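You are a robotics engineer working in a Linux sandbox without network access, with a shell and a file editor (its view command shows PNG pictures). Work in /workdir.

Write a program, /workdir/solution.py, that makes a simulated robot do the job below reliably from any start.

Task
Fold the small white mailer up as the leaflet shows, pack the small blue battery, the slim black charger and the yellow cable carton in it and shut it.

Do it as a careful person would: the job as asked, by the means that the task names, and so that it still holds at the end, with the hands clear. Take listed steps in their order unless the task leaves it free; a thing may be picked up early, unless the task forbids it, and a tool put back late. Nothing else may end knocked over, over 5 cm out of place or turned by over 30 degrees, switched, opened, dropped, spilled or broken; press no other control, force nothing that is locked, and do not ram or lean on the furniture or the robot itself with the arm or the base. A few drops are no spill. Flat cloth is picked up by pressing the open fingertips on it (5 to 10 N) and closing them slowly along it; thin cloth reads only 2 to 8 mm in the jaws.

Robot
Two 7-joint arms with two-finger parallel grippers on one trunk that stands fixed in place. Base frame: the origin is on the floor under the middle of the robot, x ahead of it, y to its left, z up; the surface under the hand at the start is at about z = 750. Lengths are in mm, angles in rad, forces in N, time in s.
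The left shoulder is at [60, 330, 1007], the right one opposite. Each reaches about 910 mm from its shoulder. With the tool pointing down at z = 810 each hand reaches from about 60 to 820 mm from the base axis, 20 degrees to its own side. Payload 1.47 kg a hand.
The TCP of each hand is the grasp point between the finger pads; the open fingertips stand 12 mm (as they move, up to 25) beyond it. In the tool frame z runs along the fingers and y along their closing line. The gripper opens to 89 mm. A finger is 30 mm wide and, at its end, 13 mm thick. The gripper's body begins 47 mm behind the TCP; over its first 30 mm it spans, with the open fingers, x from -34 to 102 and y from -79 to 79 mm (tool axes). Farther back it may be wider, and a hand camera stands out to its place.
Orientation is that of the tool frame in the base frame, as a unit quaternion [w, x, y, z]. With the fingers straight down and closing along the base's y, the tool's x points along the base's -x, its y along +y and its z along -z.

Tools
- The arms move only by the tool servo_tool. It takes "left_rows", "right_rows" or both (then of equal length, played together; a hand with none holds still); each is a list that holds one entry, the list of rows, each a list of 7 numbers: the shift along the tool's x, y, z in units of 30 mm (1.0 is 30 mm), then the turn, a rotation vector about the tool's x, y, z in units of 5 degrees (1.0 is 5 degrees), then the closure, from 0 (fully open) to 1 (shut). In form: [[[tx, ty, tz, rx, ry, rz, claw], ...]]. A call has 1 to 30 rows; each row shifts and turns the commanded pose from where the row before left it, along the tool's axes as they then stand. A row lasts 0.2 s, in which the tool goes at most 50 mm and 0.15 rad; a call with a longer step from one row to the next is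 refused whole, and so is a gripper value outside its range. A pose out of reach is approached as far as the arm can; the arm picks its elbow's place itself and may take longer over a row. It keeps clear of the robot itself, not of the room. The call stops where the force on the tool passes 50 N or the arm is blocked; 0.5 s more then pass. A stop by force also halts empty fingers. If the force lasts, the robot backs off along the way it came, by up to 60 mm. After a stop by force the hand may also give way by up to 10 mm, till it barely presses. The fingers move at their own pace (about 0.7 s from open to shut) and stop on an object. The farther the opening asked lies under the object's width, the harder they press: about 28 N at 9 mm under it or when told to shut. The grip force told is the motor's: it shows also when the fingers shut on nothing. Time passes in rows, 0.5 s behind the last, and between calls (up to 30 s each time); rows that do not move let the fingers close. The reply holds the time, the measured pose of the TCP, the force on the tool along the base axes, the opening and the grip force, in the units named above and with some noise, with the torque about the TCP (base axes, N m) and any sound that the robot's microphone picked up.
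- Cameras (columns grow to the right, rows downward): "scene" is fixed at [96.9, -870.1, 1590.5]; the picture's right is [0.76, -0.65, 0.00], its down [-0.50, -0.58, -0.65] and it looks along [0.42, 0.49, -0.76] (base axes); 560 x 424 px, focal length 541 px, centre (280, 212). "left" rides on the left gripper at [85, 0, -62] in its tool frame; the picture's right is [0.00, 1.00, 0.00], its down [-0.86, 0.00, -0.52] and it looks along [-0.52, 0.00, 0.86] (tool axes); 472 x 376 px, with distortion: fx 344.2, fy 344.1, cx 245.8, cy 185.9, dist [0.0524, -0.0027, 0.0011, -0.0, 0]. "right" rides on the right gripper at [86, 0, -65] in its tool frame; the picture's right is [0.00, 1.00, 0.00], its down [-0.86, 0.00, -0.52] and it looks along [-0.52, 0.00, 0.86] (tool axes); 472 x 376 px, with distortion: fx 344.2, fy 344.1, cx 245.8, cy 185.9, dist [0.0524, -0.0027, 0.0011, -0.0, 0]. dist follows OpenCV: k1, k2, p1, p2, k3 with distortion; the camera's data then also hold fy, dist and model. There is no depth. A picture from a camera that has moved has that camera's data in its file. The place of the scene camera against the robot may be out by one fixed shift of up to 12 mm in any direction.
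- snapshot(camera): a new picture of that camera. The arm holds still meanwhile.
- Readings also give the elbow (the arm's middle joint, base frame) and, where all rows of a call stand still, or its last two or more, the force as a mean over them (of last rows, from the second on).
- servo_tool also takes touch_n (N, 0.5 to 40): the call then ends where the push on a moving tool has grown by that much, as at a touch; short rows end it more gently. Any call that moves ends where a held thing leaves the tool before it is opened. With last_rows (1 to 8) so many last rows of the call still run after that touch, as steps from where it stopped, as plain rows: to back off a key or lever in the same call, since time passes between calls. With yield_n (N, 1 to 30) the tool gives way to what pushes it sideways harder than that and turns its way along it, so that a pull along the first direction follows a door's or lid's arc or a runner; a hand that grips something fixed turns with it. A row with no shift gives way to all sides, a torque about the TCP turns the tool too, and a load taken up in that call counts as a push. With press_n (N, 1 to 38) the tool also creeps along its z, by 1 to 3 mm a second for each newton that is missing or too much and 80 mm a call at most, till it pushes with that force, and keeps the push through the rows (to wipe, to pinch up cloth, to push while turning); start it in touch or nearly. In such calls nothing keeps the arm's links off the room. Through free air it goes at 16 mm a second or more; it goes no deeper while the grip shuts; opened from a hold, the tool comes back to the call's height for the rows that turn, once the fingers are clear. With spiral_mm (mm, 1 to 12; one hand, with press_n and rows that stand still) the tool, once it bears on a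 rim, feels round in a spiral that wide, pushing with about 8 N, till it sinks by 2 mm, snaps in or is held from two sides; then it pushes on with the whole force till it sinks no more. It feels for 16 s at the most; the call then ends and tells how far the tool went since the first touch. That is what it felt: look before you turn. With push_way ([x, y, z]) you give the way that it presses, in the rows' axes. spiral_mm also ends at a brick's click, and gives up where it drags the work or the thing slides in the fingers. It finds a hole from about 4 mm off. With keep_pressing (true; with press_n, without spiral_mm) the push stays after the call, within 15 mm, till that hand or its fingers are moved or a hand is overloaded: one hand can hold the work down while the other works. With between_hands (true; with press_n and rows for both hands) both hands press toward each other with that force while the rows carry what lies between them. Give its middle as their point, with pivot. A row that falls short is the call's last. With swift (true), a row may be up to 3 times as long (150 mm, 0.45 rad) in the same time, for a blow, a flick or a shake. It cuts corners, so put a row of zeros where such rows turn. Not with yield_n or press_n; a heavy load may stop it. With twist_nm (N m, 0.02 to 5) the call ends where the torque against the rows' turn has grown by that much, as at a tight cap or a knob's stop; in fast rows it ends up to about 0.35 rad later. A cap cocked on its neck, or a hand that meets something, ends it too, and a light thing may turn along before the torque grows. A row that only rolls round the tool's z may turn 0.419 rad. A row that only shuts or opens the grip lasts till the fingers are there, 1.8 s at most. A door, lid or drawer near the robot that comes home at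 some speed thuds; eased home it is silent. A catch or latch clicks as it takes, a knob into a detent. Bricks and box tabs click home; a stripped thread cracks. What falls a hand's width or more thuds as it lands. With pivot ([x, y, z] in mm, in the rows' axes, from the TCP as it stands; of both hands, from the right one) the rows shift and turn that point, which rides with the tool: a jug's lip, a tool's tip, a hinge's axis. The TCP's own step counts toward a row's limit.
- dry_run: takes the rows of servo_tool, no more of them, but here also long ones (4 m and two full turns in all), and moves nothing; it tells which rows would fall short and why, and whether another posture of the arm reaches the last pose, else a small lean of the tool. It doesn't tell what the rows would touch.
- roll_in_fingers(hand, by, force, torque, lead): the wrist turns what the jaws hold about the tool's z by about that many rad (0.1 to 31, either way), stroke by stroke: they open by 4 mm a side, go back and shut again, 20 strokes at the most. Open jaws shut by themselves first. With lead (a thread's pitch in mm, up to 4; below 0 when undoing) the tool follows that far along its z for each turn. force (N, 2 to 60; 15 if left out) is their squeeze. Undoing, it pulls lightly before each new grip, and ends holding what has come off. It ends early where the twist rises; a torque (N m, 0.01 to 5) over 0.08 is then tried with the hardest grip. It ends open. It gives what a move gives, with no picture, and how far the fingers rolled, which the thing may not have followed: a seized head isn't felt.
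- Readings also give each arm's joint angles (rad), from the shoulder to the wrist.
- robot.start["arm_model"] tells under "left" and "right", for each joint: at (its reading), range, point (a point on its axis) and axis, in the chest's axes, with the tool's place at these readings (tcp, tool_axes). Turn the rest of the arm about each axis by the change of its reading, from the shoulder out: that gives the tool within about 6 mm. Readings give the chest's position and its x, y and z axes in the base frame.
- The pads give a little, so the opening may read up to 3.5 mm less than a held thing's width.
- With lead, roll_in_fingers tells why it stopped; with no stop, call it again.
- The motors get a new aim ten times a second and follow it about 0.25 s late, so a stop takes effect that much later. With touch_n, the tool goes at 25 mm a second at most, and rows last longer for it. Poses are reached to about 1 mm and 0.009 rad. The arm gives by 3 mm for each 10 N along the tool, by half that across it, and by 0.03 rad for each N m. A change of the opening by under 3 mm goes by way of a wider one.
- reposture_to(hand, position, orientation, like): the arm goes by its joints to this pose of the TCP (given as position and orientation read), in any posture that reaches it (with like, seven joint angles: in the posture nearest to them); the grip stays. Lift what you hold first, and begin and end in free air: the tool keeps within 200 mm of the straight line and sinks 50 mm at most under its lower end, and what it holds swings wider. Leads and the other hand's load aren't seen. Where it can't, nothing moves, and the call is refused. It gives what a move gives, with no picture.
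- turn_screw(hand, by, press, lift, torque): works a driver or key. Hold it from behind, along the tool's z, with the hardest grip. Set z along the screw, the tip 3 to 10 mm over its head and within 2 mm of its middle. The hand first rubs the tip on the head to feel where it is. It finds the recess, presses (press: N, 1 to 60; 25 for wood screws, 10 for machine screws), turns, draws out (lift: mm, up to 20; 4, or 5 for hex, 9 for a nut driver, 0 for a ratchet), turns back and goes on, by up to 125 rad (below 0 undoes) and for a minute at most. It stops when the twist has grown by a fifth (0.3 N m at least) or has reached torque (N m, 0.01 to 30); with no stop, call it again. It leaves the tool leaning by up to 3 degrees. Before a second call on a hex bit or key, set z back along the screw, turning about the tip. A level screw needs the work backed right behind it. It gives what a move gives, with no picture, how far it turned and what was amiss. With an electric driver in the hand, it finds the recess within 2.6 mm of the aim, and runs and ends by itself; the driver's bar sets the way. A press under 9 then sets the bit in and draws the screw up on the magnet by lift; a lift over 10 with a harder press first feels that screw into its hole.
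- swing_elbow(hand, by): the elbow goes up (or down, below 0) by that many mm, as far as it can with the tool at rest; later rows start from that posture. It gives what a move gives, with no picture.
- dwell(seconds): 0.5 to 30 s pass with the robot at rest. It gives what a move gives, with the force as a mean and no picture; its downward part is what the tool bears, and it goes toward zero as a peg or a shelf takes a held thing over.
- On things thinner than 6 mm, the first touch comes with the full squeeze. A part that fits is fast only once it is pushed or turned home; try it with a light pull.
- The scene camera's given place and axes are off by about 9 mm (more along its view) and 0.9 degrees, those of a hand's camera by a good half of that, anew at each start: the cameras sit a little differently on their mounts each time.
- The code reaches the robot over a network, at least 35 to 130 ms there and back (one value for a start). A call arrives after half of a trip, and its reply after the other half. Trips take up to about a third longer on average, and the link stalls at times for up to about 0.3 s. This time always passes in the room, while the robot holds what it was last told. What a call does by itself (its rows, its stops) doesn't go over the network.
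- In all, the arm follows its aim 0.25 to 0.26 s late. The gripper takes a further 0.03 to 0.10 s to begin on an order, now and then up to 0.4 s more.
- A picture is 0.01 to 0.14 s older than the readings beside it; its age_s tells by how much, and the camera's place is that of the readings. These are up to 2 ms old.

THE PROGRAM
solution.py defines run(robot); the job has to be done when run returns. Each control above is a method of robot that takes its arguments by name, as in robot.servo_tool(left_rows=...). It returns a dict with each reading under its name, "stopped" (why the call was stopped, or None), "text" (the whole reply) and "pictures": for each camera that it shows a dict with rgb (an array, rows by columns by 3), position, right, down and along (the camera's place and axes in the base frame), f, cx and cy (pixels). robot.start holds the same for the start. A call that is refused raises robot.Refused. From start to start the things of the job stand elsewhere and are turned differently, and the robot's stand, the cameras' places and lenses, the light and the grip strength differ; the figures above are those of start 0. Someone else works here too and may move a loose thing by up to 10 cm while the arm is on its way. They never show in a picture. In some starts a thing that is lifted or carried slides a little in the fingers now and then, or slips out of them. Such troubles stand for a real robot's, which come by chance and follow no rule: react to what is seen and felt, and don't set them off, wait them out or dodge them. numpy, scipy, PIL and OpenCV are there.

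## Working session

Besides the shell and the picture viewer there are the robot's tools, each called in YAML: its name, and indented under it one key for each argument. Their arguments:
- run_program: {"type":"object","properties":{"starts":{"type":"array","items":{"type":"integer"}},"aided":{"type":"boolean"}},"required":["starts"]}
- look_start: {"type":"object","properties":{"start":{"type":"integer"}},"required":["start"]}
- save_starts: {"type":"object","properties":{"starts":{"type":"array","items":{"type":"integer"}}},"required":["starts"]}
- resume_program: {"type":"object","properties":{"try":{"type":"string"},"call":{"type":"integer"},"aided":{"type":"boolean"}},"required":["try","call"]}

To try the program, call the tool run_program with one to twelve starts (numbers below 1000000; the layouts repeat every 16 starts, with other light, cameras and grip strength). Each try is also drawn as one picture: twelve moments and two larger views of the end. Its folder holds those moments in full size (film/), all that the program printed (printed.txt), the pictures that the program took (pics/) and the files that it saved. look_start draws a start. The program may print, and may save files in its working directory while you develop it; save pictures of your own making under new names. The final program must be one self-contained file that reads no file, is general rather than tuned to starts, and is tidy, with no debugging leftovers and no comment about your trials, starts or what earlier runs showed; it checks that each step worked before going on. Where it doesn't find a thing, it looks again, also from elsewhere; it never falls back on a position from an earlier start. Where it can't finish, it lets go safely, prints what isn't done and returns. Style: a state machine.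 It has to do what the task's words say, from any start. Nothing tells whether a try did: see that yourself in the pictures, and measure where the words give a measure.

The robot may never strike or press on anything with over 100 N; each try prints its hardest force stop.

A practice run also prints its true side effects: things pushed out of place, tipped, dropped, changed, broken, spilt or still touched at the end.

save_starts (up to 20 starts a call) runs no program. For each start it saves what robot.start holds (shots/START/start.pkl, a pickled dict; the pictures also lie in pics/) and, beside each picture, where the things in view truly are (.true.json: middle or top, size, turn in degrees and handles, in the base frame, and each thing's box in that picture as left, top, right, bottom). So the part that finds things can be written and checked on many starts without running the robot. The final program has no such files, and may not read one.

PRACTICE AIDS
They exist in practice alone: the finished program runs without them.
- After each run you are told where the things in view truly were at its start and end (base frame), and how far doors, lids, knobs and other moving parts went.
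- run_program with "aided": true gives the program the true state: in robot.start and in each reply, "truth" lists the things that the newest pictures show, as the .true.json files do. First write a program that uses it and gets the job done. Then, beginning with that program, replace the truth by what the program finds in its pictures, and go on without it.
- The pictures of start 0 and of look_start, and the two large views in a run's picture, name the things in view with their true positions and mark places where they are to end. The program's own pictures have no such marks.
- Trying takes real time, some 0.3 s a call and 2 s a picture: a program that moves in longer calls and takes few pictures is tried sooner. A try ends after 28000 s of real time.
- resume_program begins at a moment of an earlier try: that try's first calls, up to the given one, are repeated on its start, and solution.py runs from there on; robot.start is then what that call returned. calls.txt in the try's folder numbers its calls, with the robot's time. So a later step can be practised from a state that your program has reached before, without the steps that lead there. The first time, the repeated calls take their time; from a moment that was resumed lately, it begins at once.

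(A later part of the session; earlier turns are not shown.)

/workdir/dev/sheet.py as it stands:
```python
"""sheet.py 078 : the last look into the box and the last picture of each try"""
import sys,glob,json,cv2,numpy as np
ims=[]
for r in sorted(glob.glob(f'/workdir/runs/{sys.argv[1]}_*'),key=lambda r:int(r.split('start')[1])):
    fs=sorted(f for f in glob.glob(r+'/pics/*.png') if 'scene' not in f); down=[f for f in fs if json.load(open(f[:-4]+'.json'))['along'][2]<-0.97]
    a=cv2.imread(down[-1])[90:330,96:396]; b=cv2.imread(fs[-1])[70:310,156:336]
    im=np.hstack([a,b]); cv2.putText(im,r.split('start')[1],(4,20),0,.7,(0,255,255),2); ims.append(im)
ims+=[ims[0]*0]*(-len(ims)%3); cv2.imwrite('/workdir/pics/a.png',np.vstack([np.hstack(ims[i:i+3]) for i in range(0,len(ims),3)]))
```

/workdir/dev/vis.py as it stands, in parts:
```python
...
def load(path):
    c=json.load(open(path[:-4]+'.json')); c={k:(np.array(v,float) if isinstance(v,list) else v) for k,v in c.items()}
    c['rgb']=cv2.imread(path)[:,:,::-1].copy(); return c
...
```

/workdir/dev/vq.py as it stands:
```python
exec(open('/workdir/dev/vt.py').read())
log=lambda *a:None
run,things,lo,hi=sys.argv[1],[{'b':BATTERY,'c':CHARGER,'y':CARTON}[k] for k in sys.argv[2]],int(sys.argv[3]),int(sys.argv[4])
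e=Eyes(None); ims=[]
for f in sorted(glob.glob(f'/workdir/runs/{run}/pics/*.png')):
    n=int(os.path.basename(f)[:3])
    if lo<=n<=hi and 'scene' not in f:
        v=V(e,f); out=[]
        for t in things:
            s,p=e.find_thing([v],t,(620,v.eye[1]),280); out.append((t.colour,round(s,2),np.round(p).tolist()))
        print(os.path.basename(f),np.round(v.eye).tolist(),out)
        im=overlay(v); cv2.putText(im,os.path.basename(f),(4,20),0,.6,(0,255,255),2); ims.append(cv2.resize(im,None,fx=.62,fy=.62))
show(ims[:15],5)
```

```bash
cd /workdir && python3 dev/sheet.py 084 && cp pics/a.png pics/s084.png; ls runs/084_start191/pics/*.png | xargs -n1 basename | awk -F_ '$1>200' | tr '\n' ' ' | cut -c1-900; echo; sed -n 235,325p runs/084_start191/calls.txt | cut -c1-110
```

```text
232_left.png 239_right.png 274_left.png 275_right.png 278_right.png 288_right.png 299_left.png 300_right.png 304_right.png 312_right.png 317_left.png 318_right.png 322_left.png 323_right.png 326_left.png 327_right.png 333_left.png 334_right.png 337_left.png 338_right.png 342_left.png 343_right.png 349_left.png 350_right.png 353_left.png 354_right.png 357_left.png 358_right.png 365_left.png 366_right.png 369_left.png 370_right.png 373_left.png 374_right.png 381_left.png 382_right.png 385_left.png 386_right.png 389_left.png 390_right.png 396_left.png 397_right.png 400_left.png 401_right.png 405_left.png 406_right.png 

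235 468.4 s snapshot
236 473.0 s servo_tool
237 480.8 s servo_tool
238 480.9 s snapshot
239 482.7 s servo_tool
240 483.6 s servo_tool
241 485.9 s servo_tool
242 486.9 s servo_tool
243 487.9 s servo_tool
244 489.7 s servo_tool
245 491.9 s servo_tool
246 494.3 s servo_tool
247 494.4 s snapshot
248 496.2 s servo_tool
249 497.8 s servo_tool
250 499.4 s servo_tool
251 501.2 s servo_tool
252 503.4 s servo_tool
253 504.4 s servo_tool
254 505.4 s servo_tool
255 508.9 s servo_tool
256 510.3 s servo_tool
257 511.8 s servo_tool
258 511.9 s snapshot
259 511.9 s snapshot
260 515.7 s servo_tool
261 519.9 s servo_tool
262 520.0 s snapshot
263 521.6 s servo_tool
264 523.2 s servo_tool
265 524.8 s servo_tool
266 527.0 s servo_tool
267 530.6 s servo_tool
268 532.0 s servo_tool
269 533.0 s servo_tool
270 533.1 s snapshot
271 534.5 s servo_tool
272 536.6 s servo_tool
273 538.1 s servo_tool
274 540.3 s servo_tool
275 540.4 s snapshot
276 540.5 s snapshot
277 544.8 s servo_tool
278 546.0 s servo_tool
279 546.1 s snapshot
280 546.2 s snapshot
281 550.1 s servo_tool
282 551.9 s servo_tool
283 552.0 s snapshot
284 552.1 s snapshot
285 556.3 s servo_tool
286 557.5 s servo_tool
287 560.1 s servo_tool
288 561.5 s servo_tool
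289 563.1 s servo_tool
290 563.2 s snapshot
291 563.3 s snapshot
292 568.2 s servo_tool
293 569.4 s servo_tool
294 569.5 s snapshot
295 569.6 s snapshot
296 574.1 s servo_tool
297 575.9 s servo_tool
298 576.0 s snapshot
299 576.1 s snapshot
300 581.1 s servo_tool
301 583.0 s servo_tool
302 584.8 s servo_tool
303 587.1 s servo_tool
304 589.3 s servo_tool
305 589.4 s snapshot
306 589.5 s snapshot
307 593.8 s servo_tool
308 595.1 s servo_tool
309 595.2 s snapshot
310 595.3 s snapshot
311 600.2 s servo_tool
312 602.0 s servo_tool
313 602.0 s snapshot
314 602.1 s snapshot
315 607.3 s servo_tool
316 609.4 s servo_tool
317 612.0 s servo_tool
318 613.6 s servo_tool
319 615.8 s servo_tool
320 615.9 s snapshot
321 616.0 s snapshot
322 619.5 s servo_tool
323 620.7 s servo_tool
324 620.8 s snapshot
325 620.9 s snapshot
```

View /workdir/pics/s084.png

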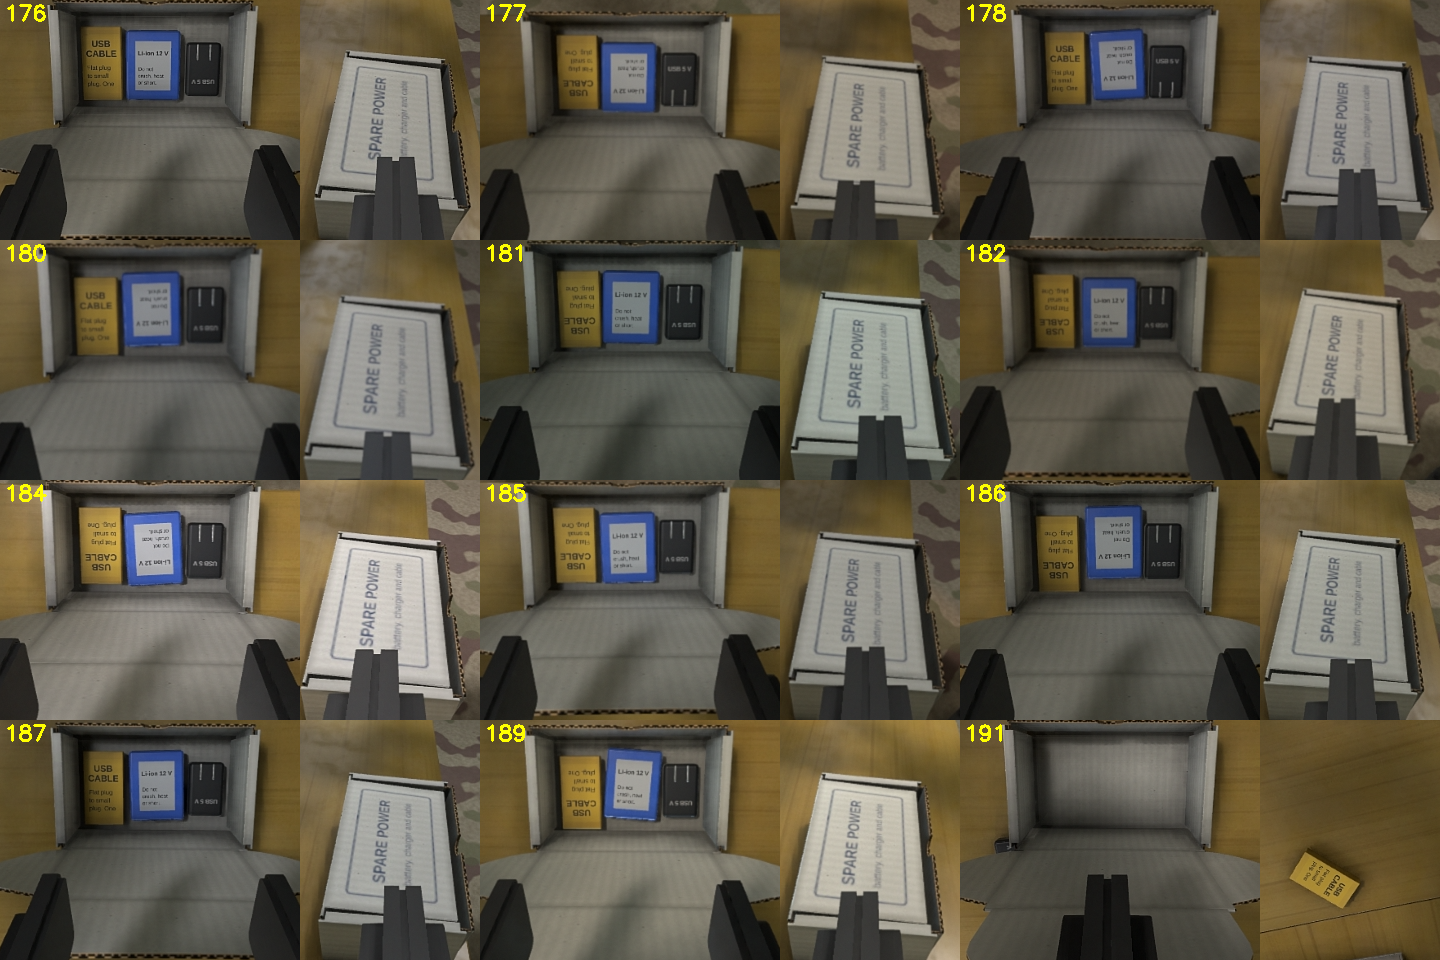

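```bash
cd /workdir && python3 dev/vq.py 084_start191 c 274 327 | cut -c1-120; cat runs/084_start191/pics/288_right.json | head -c 400
```

```text
274_left.png [441.0, 150.0, 1128.0] [('black', 0.48, [738.0, 124.0, 90.0])]
275_right.png [440.0, -142.0, 1129.0] [('black', 0.87, [592.0, -327.0, 147.0])]
278_right.png [588.0, -167.0, 937.0] [('black', 0.9, [592.0, -323.0, 152.0])]
288_right.png [674.0, -176.0, 953.0] [('black', 0.92, [611.0, -284.0, 148.0])]
299_left.png [440.0, 152.0, 1123.0] [('black', 0.49, [730.0, 134.0, 2.0])]
300_right.png [442.0, -141.0, 1126.0] [('black', 0.88, [612.0, -281.0, 147.0])]
304_right.png [684.0, -177.0, 954.0] [('black', 0.88, [612.0, -277.0, 147.0])]
312_right.png [336.0, 4.0, 1118.0] [('black', 0.47, [573.0, 135.0, 24.0])]
317_left.png [438.0, 153.0, 1126.0] [('black', 0.49, [729.0, 134.0, 2.0])]
318_right.png [438.0, -142.0, 1127.0] [('black', 0.49, [893.0, -0.0, 176.0])]
322_left.png [374.0, 242.0, 1142.0] [('black', 0.51, [709.0, 118.0, 69.0])]
323_right.png [373.0, -232.0, 1142.0] [('black', 0.5, [717.0, -110.0, 64.0])]
326_left.png [504.0, 91.0, 1145.0] [('black', 0.49, [791.0, -17.0, 117.0])]
327_right.png [504.0, -82.0, 1146.0] [('black', 0.76, [445.0, -88.0, 9.0])]
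{"position": [674.4, -176.1, 953.0], "right": [0.8801, -0.4748, -0.0023], "down": [-0.3554, -0.662, 0.6599], "along": [-0.3148, -0.58, -0.7513], "f": 344.2, "cx": 245.8, "cy": 185.9, "fy": 344.1, "dist": [0.0524, -0.0027, 0.0011, -0.0, 0], "model": "radial", "age_s": 0.132}
```

View /workdir/pics/a.png

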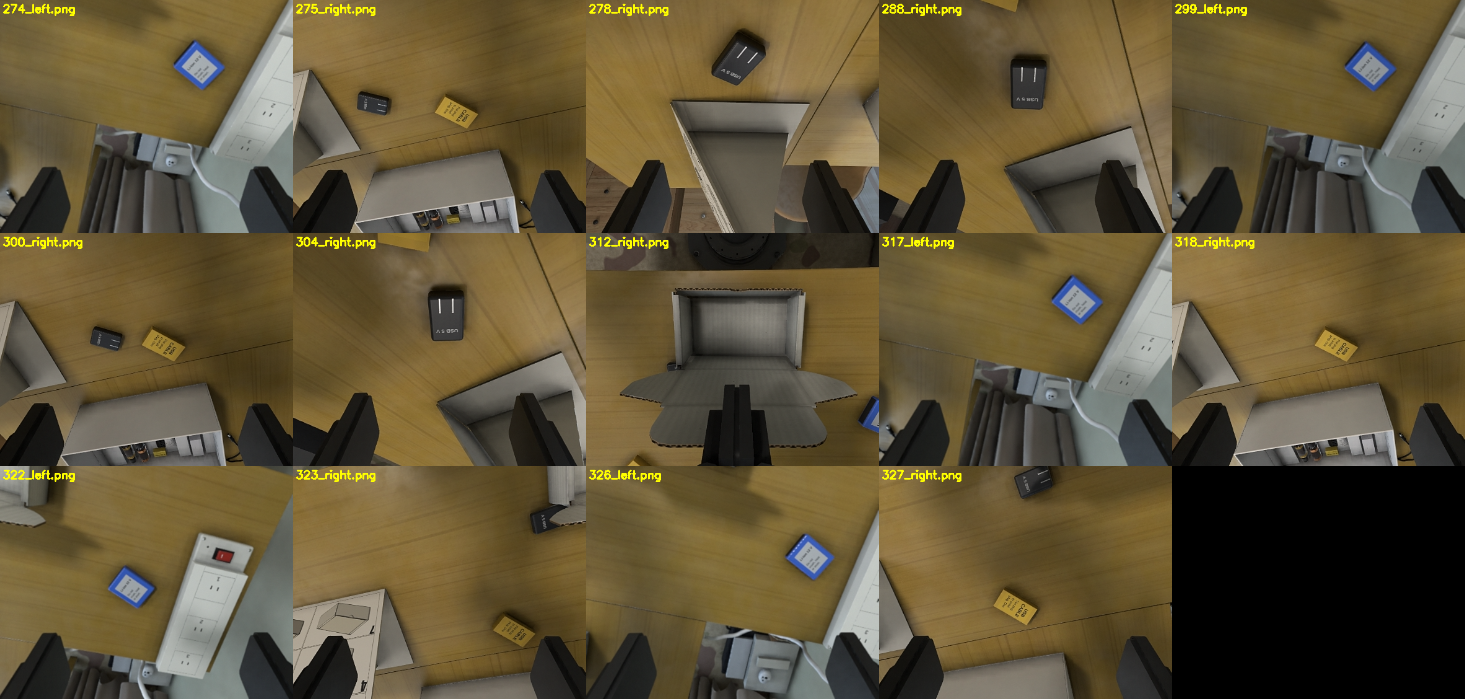

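```bash
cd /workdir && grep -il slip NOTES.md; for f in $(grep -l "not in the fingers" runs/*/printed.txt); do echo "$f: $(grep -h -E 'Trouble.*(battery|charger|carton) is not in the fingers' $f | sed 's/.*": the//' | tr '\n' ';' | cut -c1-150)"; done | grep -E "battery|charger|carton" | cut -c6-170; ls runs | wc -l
```

```text
NOTES.md
067_start20/printed.txt:  slim black charger is not in the fingers; small blue battery is not in the fingers;
067_start27/printed.txt:  slim black charger is not in the fingers; small blue battery is not in the fingers;
068_start33/printed.txt:  small blue battery is not in the fingers;
070_start55/printed.txt:  small blue battery is not in the fingers;
070_start59/printed.txt:  slim black charger is not in the fingers;
070_start63/printed.txt:  small blue battery is not in the fingers; small blue battery is not in the fingers;
076_start67/printed.txt:  yellow cable carton is not in the fingers; small blue battery is not in the fingers; small blue battery is not in the fingers;
076_start73/printed.txt:  yellow cable carton is not in the fingers; small blue battery is not in the fingers;
078_start110/printed.txt:  yellow cable carton is not in the fingers; small blue battery is not in the fingers;
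078_start116/printed.txt:  small blue battery is not in the fingers;
079_start136/printed.txt:  small blue battery is not in the fingers;
080_start151/printed.txt:  slim black charger is not in the fingers;
081_start165/printed.txt:  small blue battery is not in the fingers;
084_start178/printed.txt:  slim black charger is not in the fingers;
084_start185/printed.txt:  yellow cable carton is not in the fingers;
084_start191/printed.txt:  slim black charger is not in the fingers; slim black charger is not in the fingers;
191
```

```bash
cd /workdir && grep -n "Thing\|^BATTERY\|^CHARGER\|^CARTON" dev/a_base.py dev/b_eyes.py | cut -c1-170; a=$(grep -n "def find_thing" dev/b_eyes.py | cut -d: -f1); sed -n "$a,+75p" dev/b_eyes.py
```

```text
dev/b_eyes.py:56:Thing = namedtuple('Thing', 'name colour width length height label')   # label: the width of the print on its top
dev/b_eyes.py:57:BATTERY = Thing('small blue battery', 'blue', 55., 71., 19., 42.)
dev/b_eyes.py:58:CHARGER = Thing('slim black charger', 'black', 36., 56., 16., 10.)
dev/b_eyes.py:59:CARTON = Thing('yellow cable carton', 'yellow', 40., 75., 16., 12.)
    def find_thing(views, thing, near, span, packed=False):
        """The score and the place of a thing; its width lies along the place's yaw."""
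        def images(view):
            colour = view.colour(thing.colour, near, packed)
            whole = view.smoothed(colour, cv2.MORPH_CLOSE, near, thing.label)
            bare = ramp(view.pale, 0.86, 0.74) if span > 100 else 1   # a wide search keeps to the bare table
            ground = (1 - colour) * bare
            return 2 * whole - 1, 2 * ground - 1

        top = np.array([(x * thing.width / 2, y * thing.length / 2, thing.height)
                        for x, y in ((-1, -1), (1, -1), (1, 1), (-1, 1))])
        low = top - thing.height * Z * (0.3 if thing is CARTON else 1)   # the carton's sides are as dark as the table
        outlines = [top] + [np.array([top[i - 1], top[i], low[i], low[i - 1]]) for i in range(4)]
        place = search(views, images, outlines, near, span, range(0, 180, 12), 3., 9)[1]
        return search(views, images, outlines, place, 12, place.yaw + np.arange(-9, 9.1, 1.5), 1., 7)
```

```bash
cd /workdir && for r in 067_start20 067_start27 068_start33 070_start55 070_start59 070_start63 076_start67 076_start73 079_start136 080_start151; do [ -f runs/$r/log.txt ] && { echo "## $r"; grep -E "TROUBLE.*not in the fingers|gripped|saw|down |packed" runs/$r/log.txt | cut -c1-110 | awk '/TROUBLE/{print p2; print p1; print; n=3; next} n>0{print; n--} {p2=p1; p1=$0}' | head -14; }; done 2>&1 | head -120
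```

```text
## 067_start20
   [222] saw slim black charger 0.81 [625.0, -93.0, 48.0] err -2 2 2
[225] gripped t=452 r(188 288 6)F(-0 0 0) lbe=89 liw=92 low=90 lwt=88 rbe=89 M(2 -1 1) y-0 t0
TROUBLE the slim black charger is not in the fingers
   [232] saw small blue battery 0.69 [635.0, 347.0, 6.0] err -1 -0 0
   [232] saw slim black charger 0.59 [685.0, -108.0, 46.0] err -1 -0 -6
   [232] saw yellow cable carton 0.86 [627.0, -179.0, 100.0] err 0 1 0
   [287] saw small blue battery 0.65 [634.0, 351.0, 8.0] err -2 4 2
[290] gripped t=583 l(-257 301 10)F(0 -0 -2)w55.2 bw=84 lbe=89 rbe=89 rfe=89 riw=89 row=90 rwt=91 M(2 1 1) y-0
TROUBLE the small blue battery is not in the fingers
   [300] saw small blue battery 0.76 [630.0, 367.0, -6.0] err -1 1 0
   [303] saw small blue battery 0.86 [631.0, 368.0, 174.0] err 0 2 0
[306] gripped t=610 l(-274 299 8)F(-0 0 -0)w54.9 lbe=89 rbe=89 rfe=89 riw=89 row=90 rwt=91 M(2 1 1) y-0 t0
## 067_start27
   [213] saw slim black charger 0.80 [735.0, -229.0, 45.0] err 1 2 -3
[216] gripped t=474 r(178 285 6)F(-0 -0 -0) lbe=89 low=90 lwt=89 rbe=89 M(2 0 1) y0 t0
TROUBLE the slim black charger is not in the fingers
   [223] saw small blue battery 0.81 [708.0, 207.0, 16.0] err 0 -1 -0
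   [223] saw slim black charger 0.79 [810.0, -173.0, 45.0] err 1 0 -3
   [223] saw yellow cable carton 0.86 [797.0, -387.0, 100.0] err 2 0 -0
   [276] saw small blue battery 0.62 [709.0, 212.0, 14.0] err 1 4 -4
[279] gripped t=610 l(-256 253 6)F(0 0 -1)w55.0 lbe=89 low=90 rbe=89 rfe=89 riw=86 row=90 rwt=93 M(0 -1 1) y-0
TROUBLE the small blue battery is not in the fingers
   [289] saw small blue battery 0.82 [707.0, 212.0, 18.0] err 0 -1 1
   [294] saw small blue battery 0.64 [707.0, 216.0, 16.0] err 0 3 -0
[297] gripped t=641 l(-266 252 8)F(-0 0 -1)w54.8 lbe=89 low=90 lwt=89 rbe=89 rfe=89 riw=86 row=90 rwt=93 M(0 -
## 068_start33
   [267] saw small blue battery 0.82 [717.0, 208.0, 10.0] err -2 3 2
[270] gripped t=568 l(-186 284 5)F(-0 -0 0) bw=87 lbe=89 rbe=89 rfe=89 riw=87 row=90 rwt=93 M(1 3 1) y-1 t0
TROUBLE the small blue battery is not in the fingers
   [279] saw small blue battery 0.85 [687.0, 135.0, 10.0] err 0 -1 0
   [284] saw small blue battery 0.83 [685.0, 137.0, 9.0] err -2 1 -1
[287] gripped t=600 l(-116 252 8)F(0 0 -1)w54.9 bw=87 lbe=89 liw=86 low=90 lwt=94 row=90 rwt=93 M(1 3 1) y-1 t
## 070_start55
   [256] saw small blue battery 0.83 [524.0, 342.0, 62.0] err -1 0 2
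[259] gripped t=567 l(-250 153 6)F(-0 -0 0) bw=84 lbe=89 lfe=89 liw=92 low=90 lwt=87 rwt=86 M(1 1 1) y0 t0
TROUBLE the small blue battery is not in the fingers
   [267] saw small blue battery 0.89 [513.0, 433.0, 63.0] err 0 -3 0
   [270] saw small blue battery 0.84 [510.0, 437.0, 62.0] err -3 1 -2
[273] gripped t=595 l(-345 139 9)F(0 0 -1)w55.8 lbe=89 rbe=89 rfe=89 riw=94 row=90 rwt=86 M(1 1 1) y0 t0
## 070_start59
   [214] saw slim black charger 0.85 [733.0, -225.0, 46.0] err 1 1 -2
[217] gripped t=459 r(235 283 6)F(-0 0 0) lbe=89 lfe=89 liw=90 low=90 lwt=90 M(5 0 1) y0 t0
TROUBLE the slim black charger is not in the fingers
   [226] saw small blue battery 0.85 [707.0, 208.0, 18.0] err -1 -0 1
   [226] saw slim black charger 0.85 [672.0, -251.0, 45.0] err 2 2 -4
   [226] saw yellow cable carton 0.91 [795.0, -385.0, 102.0] err 0 2 1
## 070_start63
   [266] saw small blue battery 0.83 [533.0, 258.0, 156.0] err -1 -2 -1
[269] gripped t=563 l(-248 156 8)F(0 0 -2)w55.5 lbe=89 lfe=89 liw=86 low=90 lwt=93 rbe=89 row=90 rwt=94 M(1 -2
TROUBLE the small blue battery is not in the fingers
   [279] saw small blue battery 0.87 [543.0, 270.0, 156.0] err 1 -2 1
   [284] saw small blue battery 0.83 [543.0, 272.0, 158.0] err 1 0 2
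[287] gripped t=598 l(-261 163 9)F(0 -0 -1)w55.9 lbe=89 lfe=89 liw=86 low=90 lwt=93 rbe=89 row=90 rwt=94 M(1 -
   [284] saw small blue battery 0.83 [543.0, 272.0, 158.0] err 1 0 2
[287] gripped t=598 l(-261 163 9)F(0 -0 -1)w55.9 lbe=89 lfe=89 liw=86 low=90 lwt=93 rbe=89 row=90 rwt=94 M(1 -
TROUBLE the small blue battery is not in the fingers
   [297] saw small blue battery 0.86 [542.0, 282.0, 134.0] err 3 -1 -0
   [302] saw small blue battery 0.83 [543.0, 285.0, 130.0] err 4 2 -4
[305] gripped t=629 l(-276 163 9)F(0 0 -2)w56.6 lbe=89 liw=86 low=90 lwt=93 rbe=89 row=90 rwt=94 M(1 -2 1) y-1
## 076_start67
   [243] saw yellow cable carton 0.92 [615.0, -271.0, 138.0] err -1 -2 0
[246] gripped t=502 r(225 238 7)F(0 -0 -0)w40.1 lbe=89 low=90 lwt=90 rbe=89 M(0 -2 1) y0 t0
TROUBLE the yellow cable carton is not in the fingers
   [257] saw small blue battery 0.86 [570.0, 195.0, 138.0] err 1 -3 0
   [257] saw yellow cable carton 0.36 [479.0, -133.0, 30.0] err 2 -1 0
   [261] saw small blue battery 0.84 [570.0, 197.0, 136.0] err 1 -1 -2
   [306] saw small blue battery 0.81 [567.0, 194.0, 140.0] err -2 -4 2
[309] gripped t=628 l(-240 182 9)F(-0 0 -2)w55.5 lbe=89 lfe=89 liw=89 low=90 lwt=90 row=90 rwt=93 M(-0 -2 1) y
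TROUBLE the small blue battery is not in the fingers
   [319] saw small blue battery 0.85 [572.0, 193.0, 147.0] err 1 -1 -2
   [324] saw small blue battery 0.81 [568.0, 190.0, 148.0] err -3 -4 -0
[327] gripped t=660 l(-235 182 7)F(-0 0 -1)w54.9 bw=86 lbe=89 lfe=89 liw=89 low=90 lwt=90 rbe=89 row=90 M(-0 -
   [324] saw small blue battery 0.81 [568.0, 190.0, 148.0] err -3 -4 -0
[327] gripped t=660 l(-235 182 7)F(-0 0 -1)w54.9 bw=86 lbe=89 lfe=89 liw=89 low=90 lwt=90 rbe=89 row=90 M(-0 -
## 076_start73
   [247] saw yellow cable carton 0.91 [665.0, -114.0, 27.0] err 2 1 -1
[250] gripped t=522 r(215 217 5)F(0 -0 0) bw=85 lbe=89 low=90 lwt=92 rbe=89 riw=86 row=90 rwt=94 M(1 -0 1) y-0
TROUBLE the yellow cable carton is not in the fingers
   [258] saw small blue battery 0.82 [636.0, 434.0, 129.0] err 1 -2 0
   [258] saw yellow cable carton 0.90 [737.0, -78.0, 28.0] err 0 1 0
   [263] saw yellow cable carton 0.94 [739.0, -81.0, 28.0] err 2 -2 0
   [286] saw small blue battery 0.85 [633.0, 433.0, 129.0] err -2 -3 0
[289] gripped t=609 l(-333 210 9)F(0 -0 -2)w55.2 lbe=89 rbe=89 rfe=89 riw=86 row=90 rwt=94 M(0 3 1) y-0 t0
TROUBLE the small blue battery is not in the fingers
   [298] saw small blue battery 0.83 [620.0, 421.0, 129.0] err 1 -2 0
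   [301] saw small blue battery 0.85 [617.0, 419.0, 129.0] err -2 -4 0
[304] gripped t=634 l(-320 193 9)F(-0 -0 -1)w55.0 lbe=89 rbe=89 rfe=89 riw=86 row=90 rwt=94 M(0 3 1) y-0 t0
## 079_start136
   [256] saw small blue battery 0.85 [653.0, 281.0, 147.0] err 2 1 1
[259] gripped t=545 l(-262 266 9)F(-0 0 -1)w54.9 lbe=89 low=90 rbe=89 rfe=89 riw=86 row=90 rwt=94 M(1 1 1) y0 
TROUBLE the small blue battery is not in the fingers
   [268] saw small blue battery 0.83 [644.0, 254.0, 140.0] err 1 -2 0
   [271] saw small blue battery 0.85 [646.0, 257.0, 138.0] err 3 1 -1
[274] gripped t=569 l(-238 260 9)F(0 -0 -1)w55.2 lbe=89 low=90 rbe=89 rfe=89 riw=86 row=90 rwt=94 M(1 1 1) y0 
## 080_start151
   [211] saw slim black charger 0.86 [617.0, -87.0, 52.0] err -4 5 2
[214] gripped t=424 r(181 240 6)F(0 0 -0) bw=87 lwt=91 rbe=89 riw=85 row=90 M(0 0 1) y0 t0
TROUBLE the slim black charger is not in the fingers
   [222] saw small blue battery 0.88 [525.0, 341.0, 60.0] err 0 -1 0
   [222] saw slim black charger 0.82 [540.0, -63.0, 57.0] err -2 1 5
   [222] saw yellow cable carton 0.93 [519.0, -168.0, 12.0] err -1 1 -1
```

```bash
cd /workdir && ls shots | tr '\n' ' ' | cut -c1-200; echo; python3 - <<'E'
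import glob,cv2,numpy as np,os
ims={}
for r in sorted(glob.glob('runs/08[14]_start*')):
    s=int(r.split('start')[1]); f=glob.glob(r+'/pics/000_scene.png')
    if f and s%16 not in ims:
        im=cv2.imread(f[0])[0:400,40:560]; im=cv2.resize(im,None,fx=.75,fy=.75); cv2.putText(im,str(s%16),(4,20),0,.7,(0,255,255),2); ims[s%16]=im
print(sorted(ims))
L=[ims[k] for k in sorted(ims)]; L+=[L[0]*0]*(-len(L)%4)
if L: cv2.imwrite('pics/a.png',np.vstack([np.hstack(L[i:i+4]) for i in range(0,len(L),4)]))
E
ls runs/084_start191 runs/084_start191/pics | head -20 | tr '\n' ' '
```

```text
0 1 10 11 12 13 14 15 2 3 4 5 6 7 8 9 

[0, 1, 2, 3, 4, 5, 6, 7, 8, 9, 10, 11, 12, 13, 14, 15]
runs/084_start191: calls.txt film film.png pics printed.txt solution.py  runs/084_start191/pics: 000_left.json 000_left.png 000_right.json 000_right.png 000_scene.json 000_scene.png 005_left.json 005_left.png 006_right.json 006_right.png 011_left.json 
```

View /workdir/pics/a.png

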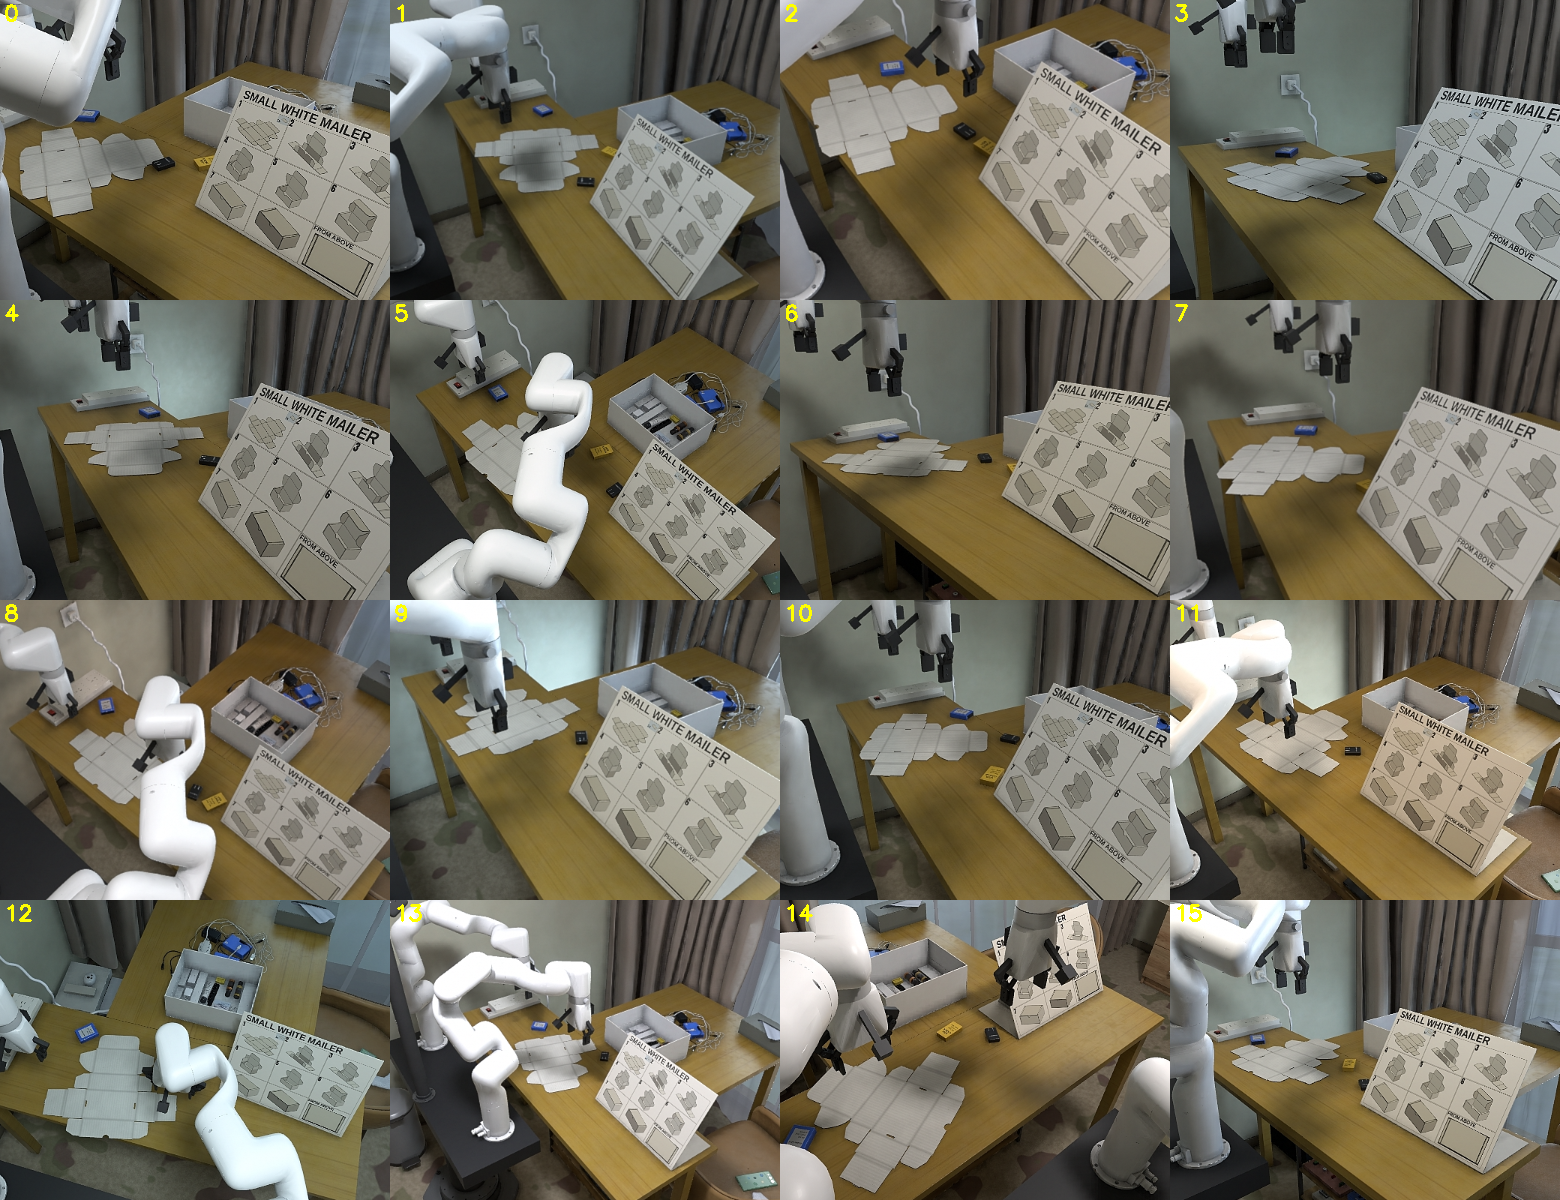

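```bash
cd /workdir && python3 - <<'E'
import glob,json
for s in (0,1,7,15):
    f=sorted(glob.glob(f'shots/{s}/**/*scene*.true.json',recursive=True))[0]
    d=json.load(open(f)); d=d if isinstance(d,list) else d.get('things',d)
    print(s,[(t.get('name')[:18],[round(v) for v in (t.get('middle') or t.get('top'))]) for t in d][:9])
E
a=$(grep -n "^class Hands" dev/a_base.py | cut -d: -f1); sed -n "$a,\$p" dev/a_base.py | grep -v '#D' | head -190
```

```text
class Hands:
    """Moves both hands through poses given in `frame`, and tells their readings in it."""

    def __init__(self, robot):
        self.robot = robot
        self.reading = robot.start
        self.frame = BASE
        self.heard = ''
        self.arm = {h: Arm(robot.start['arm_model'][h], robot.start['chest position']) for h in HANDS}
        self.claw = {h: float(np.clip(claw_for(self.width(h)), 0, 1)) for h in HANDS}
        self.command = {h: self.measured(h) for h in HANDS}

    def measured(self, hand):
        return vec(*self.reading[hand + '_position']), \
            Rotation.from_quat(np.roll(self.reading[hand + '_orientation'], -1)).as_matrix()

    def joints(self, hand):
        return vec(*self.reading[hand + '_joint angles'])

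    def width(self, hand):
        return self.reading[hand + '_width']

    def tip(self, hand):
        p, R = self.measured(hand)
        return self.frame.local(p + R[:, 2] * tip_length(claw_for(self.width(hand))))

    def force(self, hand):
        return vec(*self.reading.get(hand + '_mean force', self.reading[hand + '_ft_force'])) @ self.frame.axes

    def give(self, hand):
        """The arm's compliance in mm/N, which depends on how far it reaches out."""
        out = (self.command[hand][0] - SHOULDER[hand])[:2]
        k = 450 / norm(out)
        stiffness = [[1.72, 0, -0.95 * k ** 0.6], [0, 1.17 * k ** 0.9, 0], [-0.95 * k ** 0.6, 0, 2.11 * k]]
        axes = rot(Z, heading(out) - self.frame.yaw)
        return axes @ np.linalg.inv(stiffness) @ axes.T

    def aim(self, hand, shift=(0, 0, 0), rows=1):
        """The pose that the hand was last told, shifted."""
        p, R = self.command[hand]
        return Way(self.frame.local(p) + vec(*shift), self.frame.axes.T @ R, self.claw[hand], rows)

    def risen(self, hand, height):
        return self.aim(hand, max(0., height - self.tip(hand)[2]) * Z)

    def unloaded(self, hand, shift=(0, 0, 0), rows=1):
        """The pose in which the hand stands where it does, but bears no load."""
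        return self.aim(hand, self.give(hand) @ self.force(hand) + vec(*shift), rows)

    def bearing(self, hand, force):
        """The pose in which the hand would bear `force`."""
        shift = 0.9 * self.give(hand) @ (self.force(hand) - force)
        return self.aim(hand, shift, max(2, math.ceil(norm(shift) / 3.5)))

    def interpolate(self, start, ways, step, turn):
        """One pose a row, in the base frame."""
        p, (lean, camera), poses = start[0], lean_and_camera(start[1]), []
        for way in ways:
            goal = self.frame.world(way.p)
            goal_lean, goal_camera = lean_and_camera(self.frame.axes @ way.R)

            def between(t):
                return expm(lean + t * (goal_lean - lean)) @ grip(camera + t * wrap(goal_camera - camera))
            angle = 8 * max(norm(logm(between(t).T @ between(t + 1 / 8))) for t in (0, 3 / 8, 7 / 8))
            rows = max(way.rows, math.ceil(norm(goal - p) / step - 1e-6), math.ceil(angle / turn))
            poses += [(p + t * (goal - p), between(t), way.claw) for t in np.arange(1, rows + 1) / rows]
            p, lean, camera = goal, goal_lean, goal_camera
        return poses

    def play(self, poses, **options):
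        """One call of the servo."""
        rows = {}
        for hand, path in poses.items():
            (p, R), steps = self.command[hand], []
            for next_p, next_R, claw in path:
                step = (*(next_p - p) @ R / 30, *np.degrees(logm(R.T @ next_R)) / 5, claw)
                steps.append([round(float(value), 5) for value in step])
                p, R = next_p, next_R
            rows[hand + '_rows'] = [steps]
        self.reading = self.robot.servo_tool(**rows, **options)
        self.heard += ' '.join(re.findall(r'heard:.*', self.reading['text']))
        stopped = self.reading['stopped'] or ('out of reach' in self.reading['text'] and 'out of reach')
        for hand in HANDS if stopped else poses:
            p, R = self.measured(hand)
            if hand in poses:
                aim, turn, self.claw[hand] = poses[hand][-1]
            if stopped:
                self.command[hand] = p, R
                continue
            if norm(self.reading[hand + '_ft_force']) < 2.5:   # in free air the reading shows how the aim has drifted
                aim = aim + min(0.7, 0.1 + norm(aim - self.command[hand][0]) / 150) * (p - aim)
                turn = expm(0.5 * logm(R @ turn.T)) @ turn
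            self.command[hand] = aim, turn
        return stopped

    def go(self, ways, step=40., turn=0.13, **options):
        """Plays the hands' ways together.  Returns whether a touch that was asked for ended them."""
        todo = {hand: self.interpolate(self.command[hand], path, step, turn) for hand, path in ways.items() if path}
        remaining = max(map(len, todo.values()), default=0)
        todo = {hand: poses + poses[-1:] * (remaining - len(poses)) for hand, poses in todo.items()}
        while remaining:
            count, before = min(remaining, 30), {hand: (*self.command[hand], self.claw[hand]) for hand in HANDS}
            stopped = self.play({hand: poses[:count] for hand, poses in todo.items()}, **options)
            if stopped and 'held thing' in stopped:
                # Card that glides along a finger is reported as lost; the steps' own checks tell a real loss.
                row = re.search(r'row (\d+)', self.reading['text'])
                count = min(count, max(1, int(row.group(1)) - 1)) if row else count
                self.take_up({hand: todo[hand][count - 1] if hand in todo else before[hand] for hand in HANDS})
                self.heard += ' lost'
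            elif stopped:
                if 'touch_n' in options and 'reach' not in stopped:
                    return True
                raise Trouble(f'the arm stopped ({stopped})')
            todo = {hand: poses[count:] for hand, poses in todo.items()}
            remaining -= count
        return False

    def take_up(self, poses):
        """A stop relaxes both hands; this brings them back to their aims."""
        for _ in range(3):
            stopped = self.play({
                hand: self.interpolate(self.command[hand], [Way(self.frame.local(p), self.frame.axes.T @ R, claw, 4)],
                                       math.inf, math.inf)
                for hand, (p, R, claw) in poses.items()})
            if not stopped:
                return
            if 'held thing' not in stopped:
                break
        raise Trouble(f'the arm stopped ({stopped})')

    def move(self, hand, *ways, **options):
        return self.go({hand: list(ways)}, **options)

    def in_reach(self, hand, way):
        """The way, shifted level until the wrist is neither too far from its shoulder nor too near either."""
        for name, shoulder in SHOULDER.items():
            x, y, z = self.frame.world(way.p - WRIST * way.R[:, 2]) - shoulder
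            distance = math.hypot(x, y)
            allowed = np.clip(distance, 205, math.sqrt(REACH ** 2 - z ** 2) if name == hand else math.inf)
            way = way._replace(p=way.p + (allowed / distance - 1) * vec(x, y, 0) @ self.frame.axes)
        return way

    def wanders(self, hand, ways):
        """Whether the servo would leave the arm in an awkward posture, or swing its elbow out on the way."""
        arm, q = self.arm[hand], self.joints(hand)
        limit = max(ELBOW_OUT, abs(arm.elbow(q)[1]) + 1)
        for p, R, _ in self.interpolate(self.command[hand], ways, *BRISK.values()):
            q = arm.follow(q, p, R)
            if abs(arm.elbow(q)[1]) > limit:
                return True
        return abs(q - arm.posture(p, R)).max() > 0.5

    def by_joints(self, hand, way):
        """Goes to a pose and into the posture that suits it."""
        arm, goal = self.arm[hand], (self.frame.world(way.p), self.frame.axes @ way.R)
        if abs(way.claw - self.claw[hand]) > 0.01:
            self.move(hand, self.aim(hand)._replace(claw=way.claw))
        height = max(0., min(self.tip(hand)[2], way.p[2]))
        stations = arm.stations(self.joints(hand), arm.posture(*goal), 8 + height / 6)
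        for q in stations:
            p, R = goal if q is stations[-1] else arm.forward(q)[:2]
            self.reading = self.robot.reposture_to(
                hand=hand, position=p.tolist(), orientation=np.roll(Rotation.from_matrix(R).as_quat(), 1).tolist(),
                like=np.clip(q, *arm.model['range'].T).tolist())
            self.command[hand] = self.measured(hand)
            if self.reading['stopped']:
                raise Trouble(f"the arm stopped ({self.reading['stopped']})")

    def travel(self, ways):
        """Brisk moves through free air, one hand after the other."""
        for hand, path in ways.items():
            plain = []
            for way in (self.in_reach(hand, way) for way in path):
                if not self.wanders(hand, plain + [way]):
                    plain.append(way)
                    continue
                self.move(hand, *plain, **BRISK)
                plain = []
                try:
                    self.by_joints(hand, way)
                except self.robot.Refused:
                    plain = [way]
            self.move(hand, *plain, **BRISK)

    def press(self, hand, force):
        """Builds up a downward push in two steps."""
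        for share in (0.75, 1.):
            self.move(hand, self.bearing(hand, share * force * Z))
Traceback (most recent call last):
  File "<stdin>", line 5, in <module>
TypeError: 'NoneType' object is not iterable
```

```bash
cd /workdir && python3 - <<'E'
import glob,json,numpy as np
for s in (0,1,7,15):
    f=sorted(glob.glob(f'shots/{s}/**/*scene*.true.json',recursive=True))[0]
    d=json.load(open(f)); d=d if isinstance(d,list) else d.get('things',d)
    print(s,[(t.get('name')[:18],[round(v) for v in (t.get('middle') or t.get('top') or [])]) for t in d][:9])
c=json.load(open('runs/084_start191/pics/322_left.json'))
for px in ((443,200),(410,330),(465,100)):
    d=np.array(c['along'])+np.array(c['right'])*(px[0]-c['cx'])/c['f']+np.array(c['down'])*(px[1]-c['cy'])/c['f']; p=np.array(c['position']); print(np.round(p+d*(750-p[2])/d[2]))
E
grep -n "def ease" -A16 dev/a_base.py; grep -n "^REACH\|^WRIST\|^ELBOW_OUT\|^CREASE\|^RIM\|^CARD\|^WALL\|^LID" dev/a_base.py dev/b_eyes.py; cat dev/vr.py | head -30; sed -n 1,14p dev/mockall.sh
```

```text
0 [('small white mailer', []), ('small blue battery', []), ('small white mailer', [436, -17, 753]), ('slim black charger', []), ('yellow cable carto', []), ('small white mailer', []), ('small white mailer', []), ('small white mailer', []), ('small white mailer', [])]
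1 [('small white mailer', []), ('small blue battery', []), ('small white mailer', [591, -24, 753]), ('slim black charger', []), ('yellow cable carto', []), ('small white mailer', []), ('small white mailer', []), ('small white mailer', []), ('small white mailer', [])]
7 [('small white mailer', []), ('small blue battery', []), ('small white mailer', [346, 126, 753]), ('slim black charger', []), ('yellow cable carto', []), ('small white mailer', []), ('small white mailer', []), ('small white mailer', []), ('small white mailer', [])]
15 [('small white mailer', []), ('small blue battery', []), ('small white mailer', [482, 23, 753]), ('slim black charger', []), ('yellow cable carto', []), ('small white mailer', []), ('small white mailer', []), ('small white mailer', []), ('small white mailer', [])]
[477. 549. 750.]
[686. 599. 750.]
[356. 516. 750.]
223:    def ease(self, p, R):
224-        """How far, roughly in mm, a pose keeps from the arm's limits; and the arm's elbow, wrist and tool there."""
225-        q = self.posture(p, R)
226-        at, _, points, _ = self.forward(q)
227-        wrist = p - WRIST * R[:, 2]
228-        return min(640 - norm(points[5] - points[0]) - 5 * norm(at - p),
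229-                   300 * (2.93 - q[3]), 200 * (q[5] - 0.15), 150 * (2.95 - abs(q[6])),
230-                   *(norm((wrist - shoulder)[:2]) - 190 for shoulder in SHOULDER.values())), \
231-            np.array([points[3], points[5], wrist, p])
232-
233-    def elbow(self, q):
234-        return self.forward(q)[2][3]
235-
236-    def stations(self, start, goal, tolerance):
237-        """Postures up to `goal`, so close together that the tool keeps to its straight line between them."""
238-        (p0, R0), (p1, R1) = self.forward(start)[:2], self.forward(goal)[:2]
239-        middle = (start + goal) / 2
dev/a_base.py:30:WRIST = 247.                          # its distance behind the TCP
dev/a_base.py:31:REACH = 680.                          # of the wrist, with the elbow still well bent
dev/a_base.py:33:ELBOW_OUT = 400.                      # the room's wall may be near
dev/b_eyes.py:4:CARD = 2.8
dev/b_eyes.py:5:CREASE = 51.6      # of the front and the back wall, from the middle of the floor
dev/b_eyes.py:6:WALL = 62.7
dev/b_eyes.py:7:LID = 99.6
dev/b_eyes.py:8:RIM = 66.          # height of the folded side walls
import pickle,sys,os,types
src=open('/workdir/dev/final_v2.py').read() if len(sys.argv)<2 else open(sys.argv[1]).read()
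exec(src)
start=pickle.load(open('/workdir/shots/9/start.pkl','rb'))
job=Job(types.SimpleNamespace(start=start)); job.edge=380; job.hands.frame=Frame(445,95,-90)
def best(hand,thing,place,cands):
    job.loose={thing:place}; job.fence={thing:min(place.y-40,95-250)}
    ways={(az,lean):corner((0,0,thing.height),grip(az+flip,az,lean),-Z) for az in range(0,360,30) for lean,flip in cands}
    goal=place._replace(x=place.x-100)
    k=max(ways,key=lambda k:min(job.room(hand,thing,p,ways[k]) for p in (place,goal))); w=ways[k]
    cl=min(clearance(place.world(x.p),place.axes@x.R,0,job.obstacles(thing)) for x in (*descent(w),w))
    return f'az{(k[0]+place.yaw)%360:.0f} l{k[1]} c{cl:.0f} e{job.ease(hand,place,w)[0]:.0f}/{job.ease(hand,place,descent(w)[0])[0]:.0f}'
for x in (760,795,815,830):
    for y in (-400,-250,-101,0,90,250,440):
        hand=LEFT if y>95 else RIGHT; p=Frame(x,y,160)
        print(x,y,best(hand,CHARGER,p,((15,0),(25,0),(35,180))).ljust(26),best(hand,CHARGER,p,((15,0),(25,0),(35,180),(52,180))))
#!/bin/bash
# usage: [STOP=..] mockall.sh starts...
cd /workdir; printf '%s\n' "$@" | xargs -P2 -I{} sh -c 'OMP_NUM_THREADS=1 OPENBLAS_NUM_THREADS=1 python3 dev/mock.py {} > /tmp/m{}.txt 2>&1'
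for n in "$@"; do echo "--- $n"; grep -v "^The mailer" /tmp/m$n.txt | grep -vE "^[0-9]+ fold_front_wall (over|down) t[0-9]+ hh-?[0-9]+$|132 t[0-9]+ l:tf/body4$" | cut -c1-140; done
```

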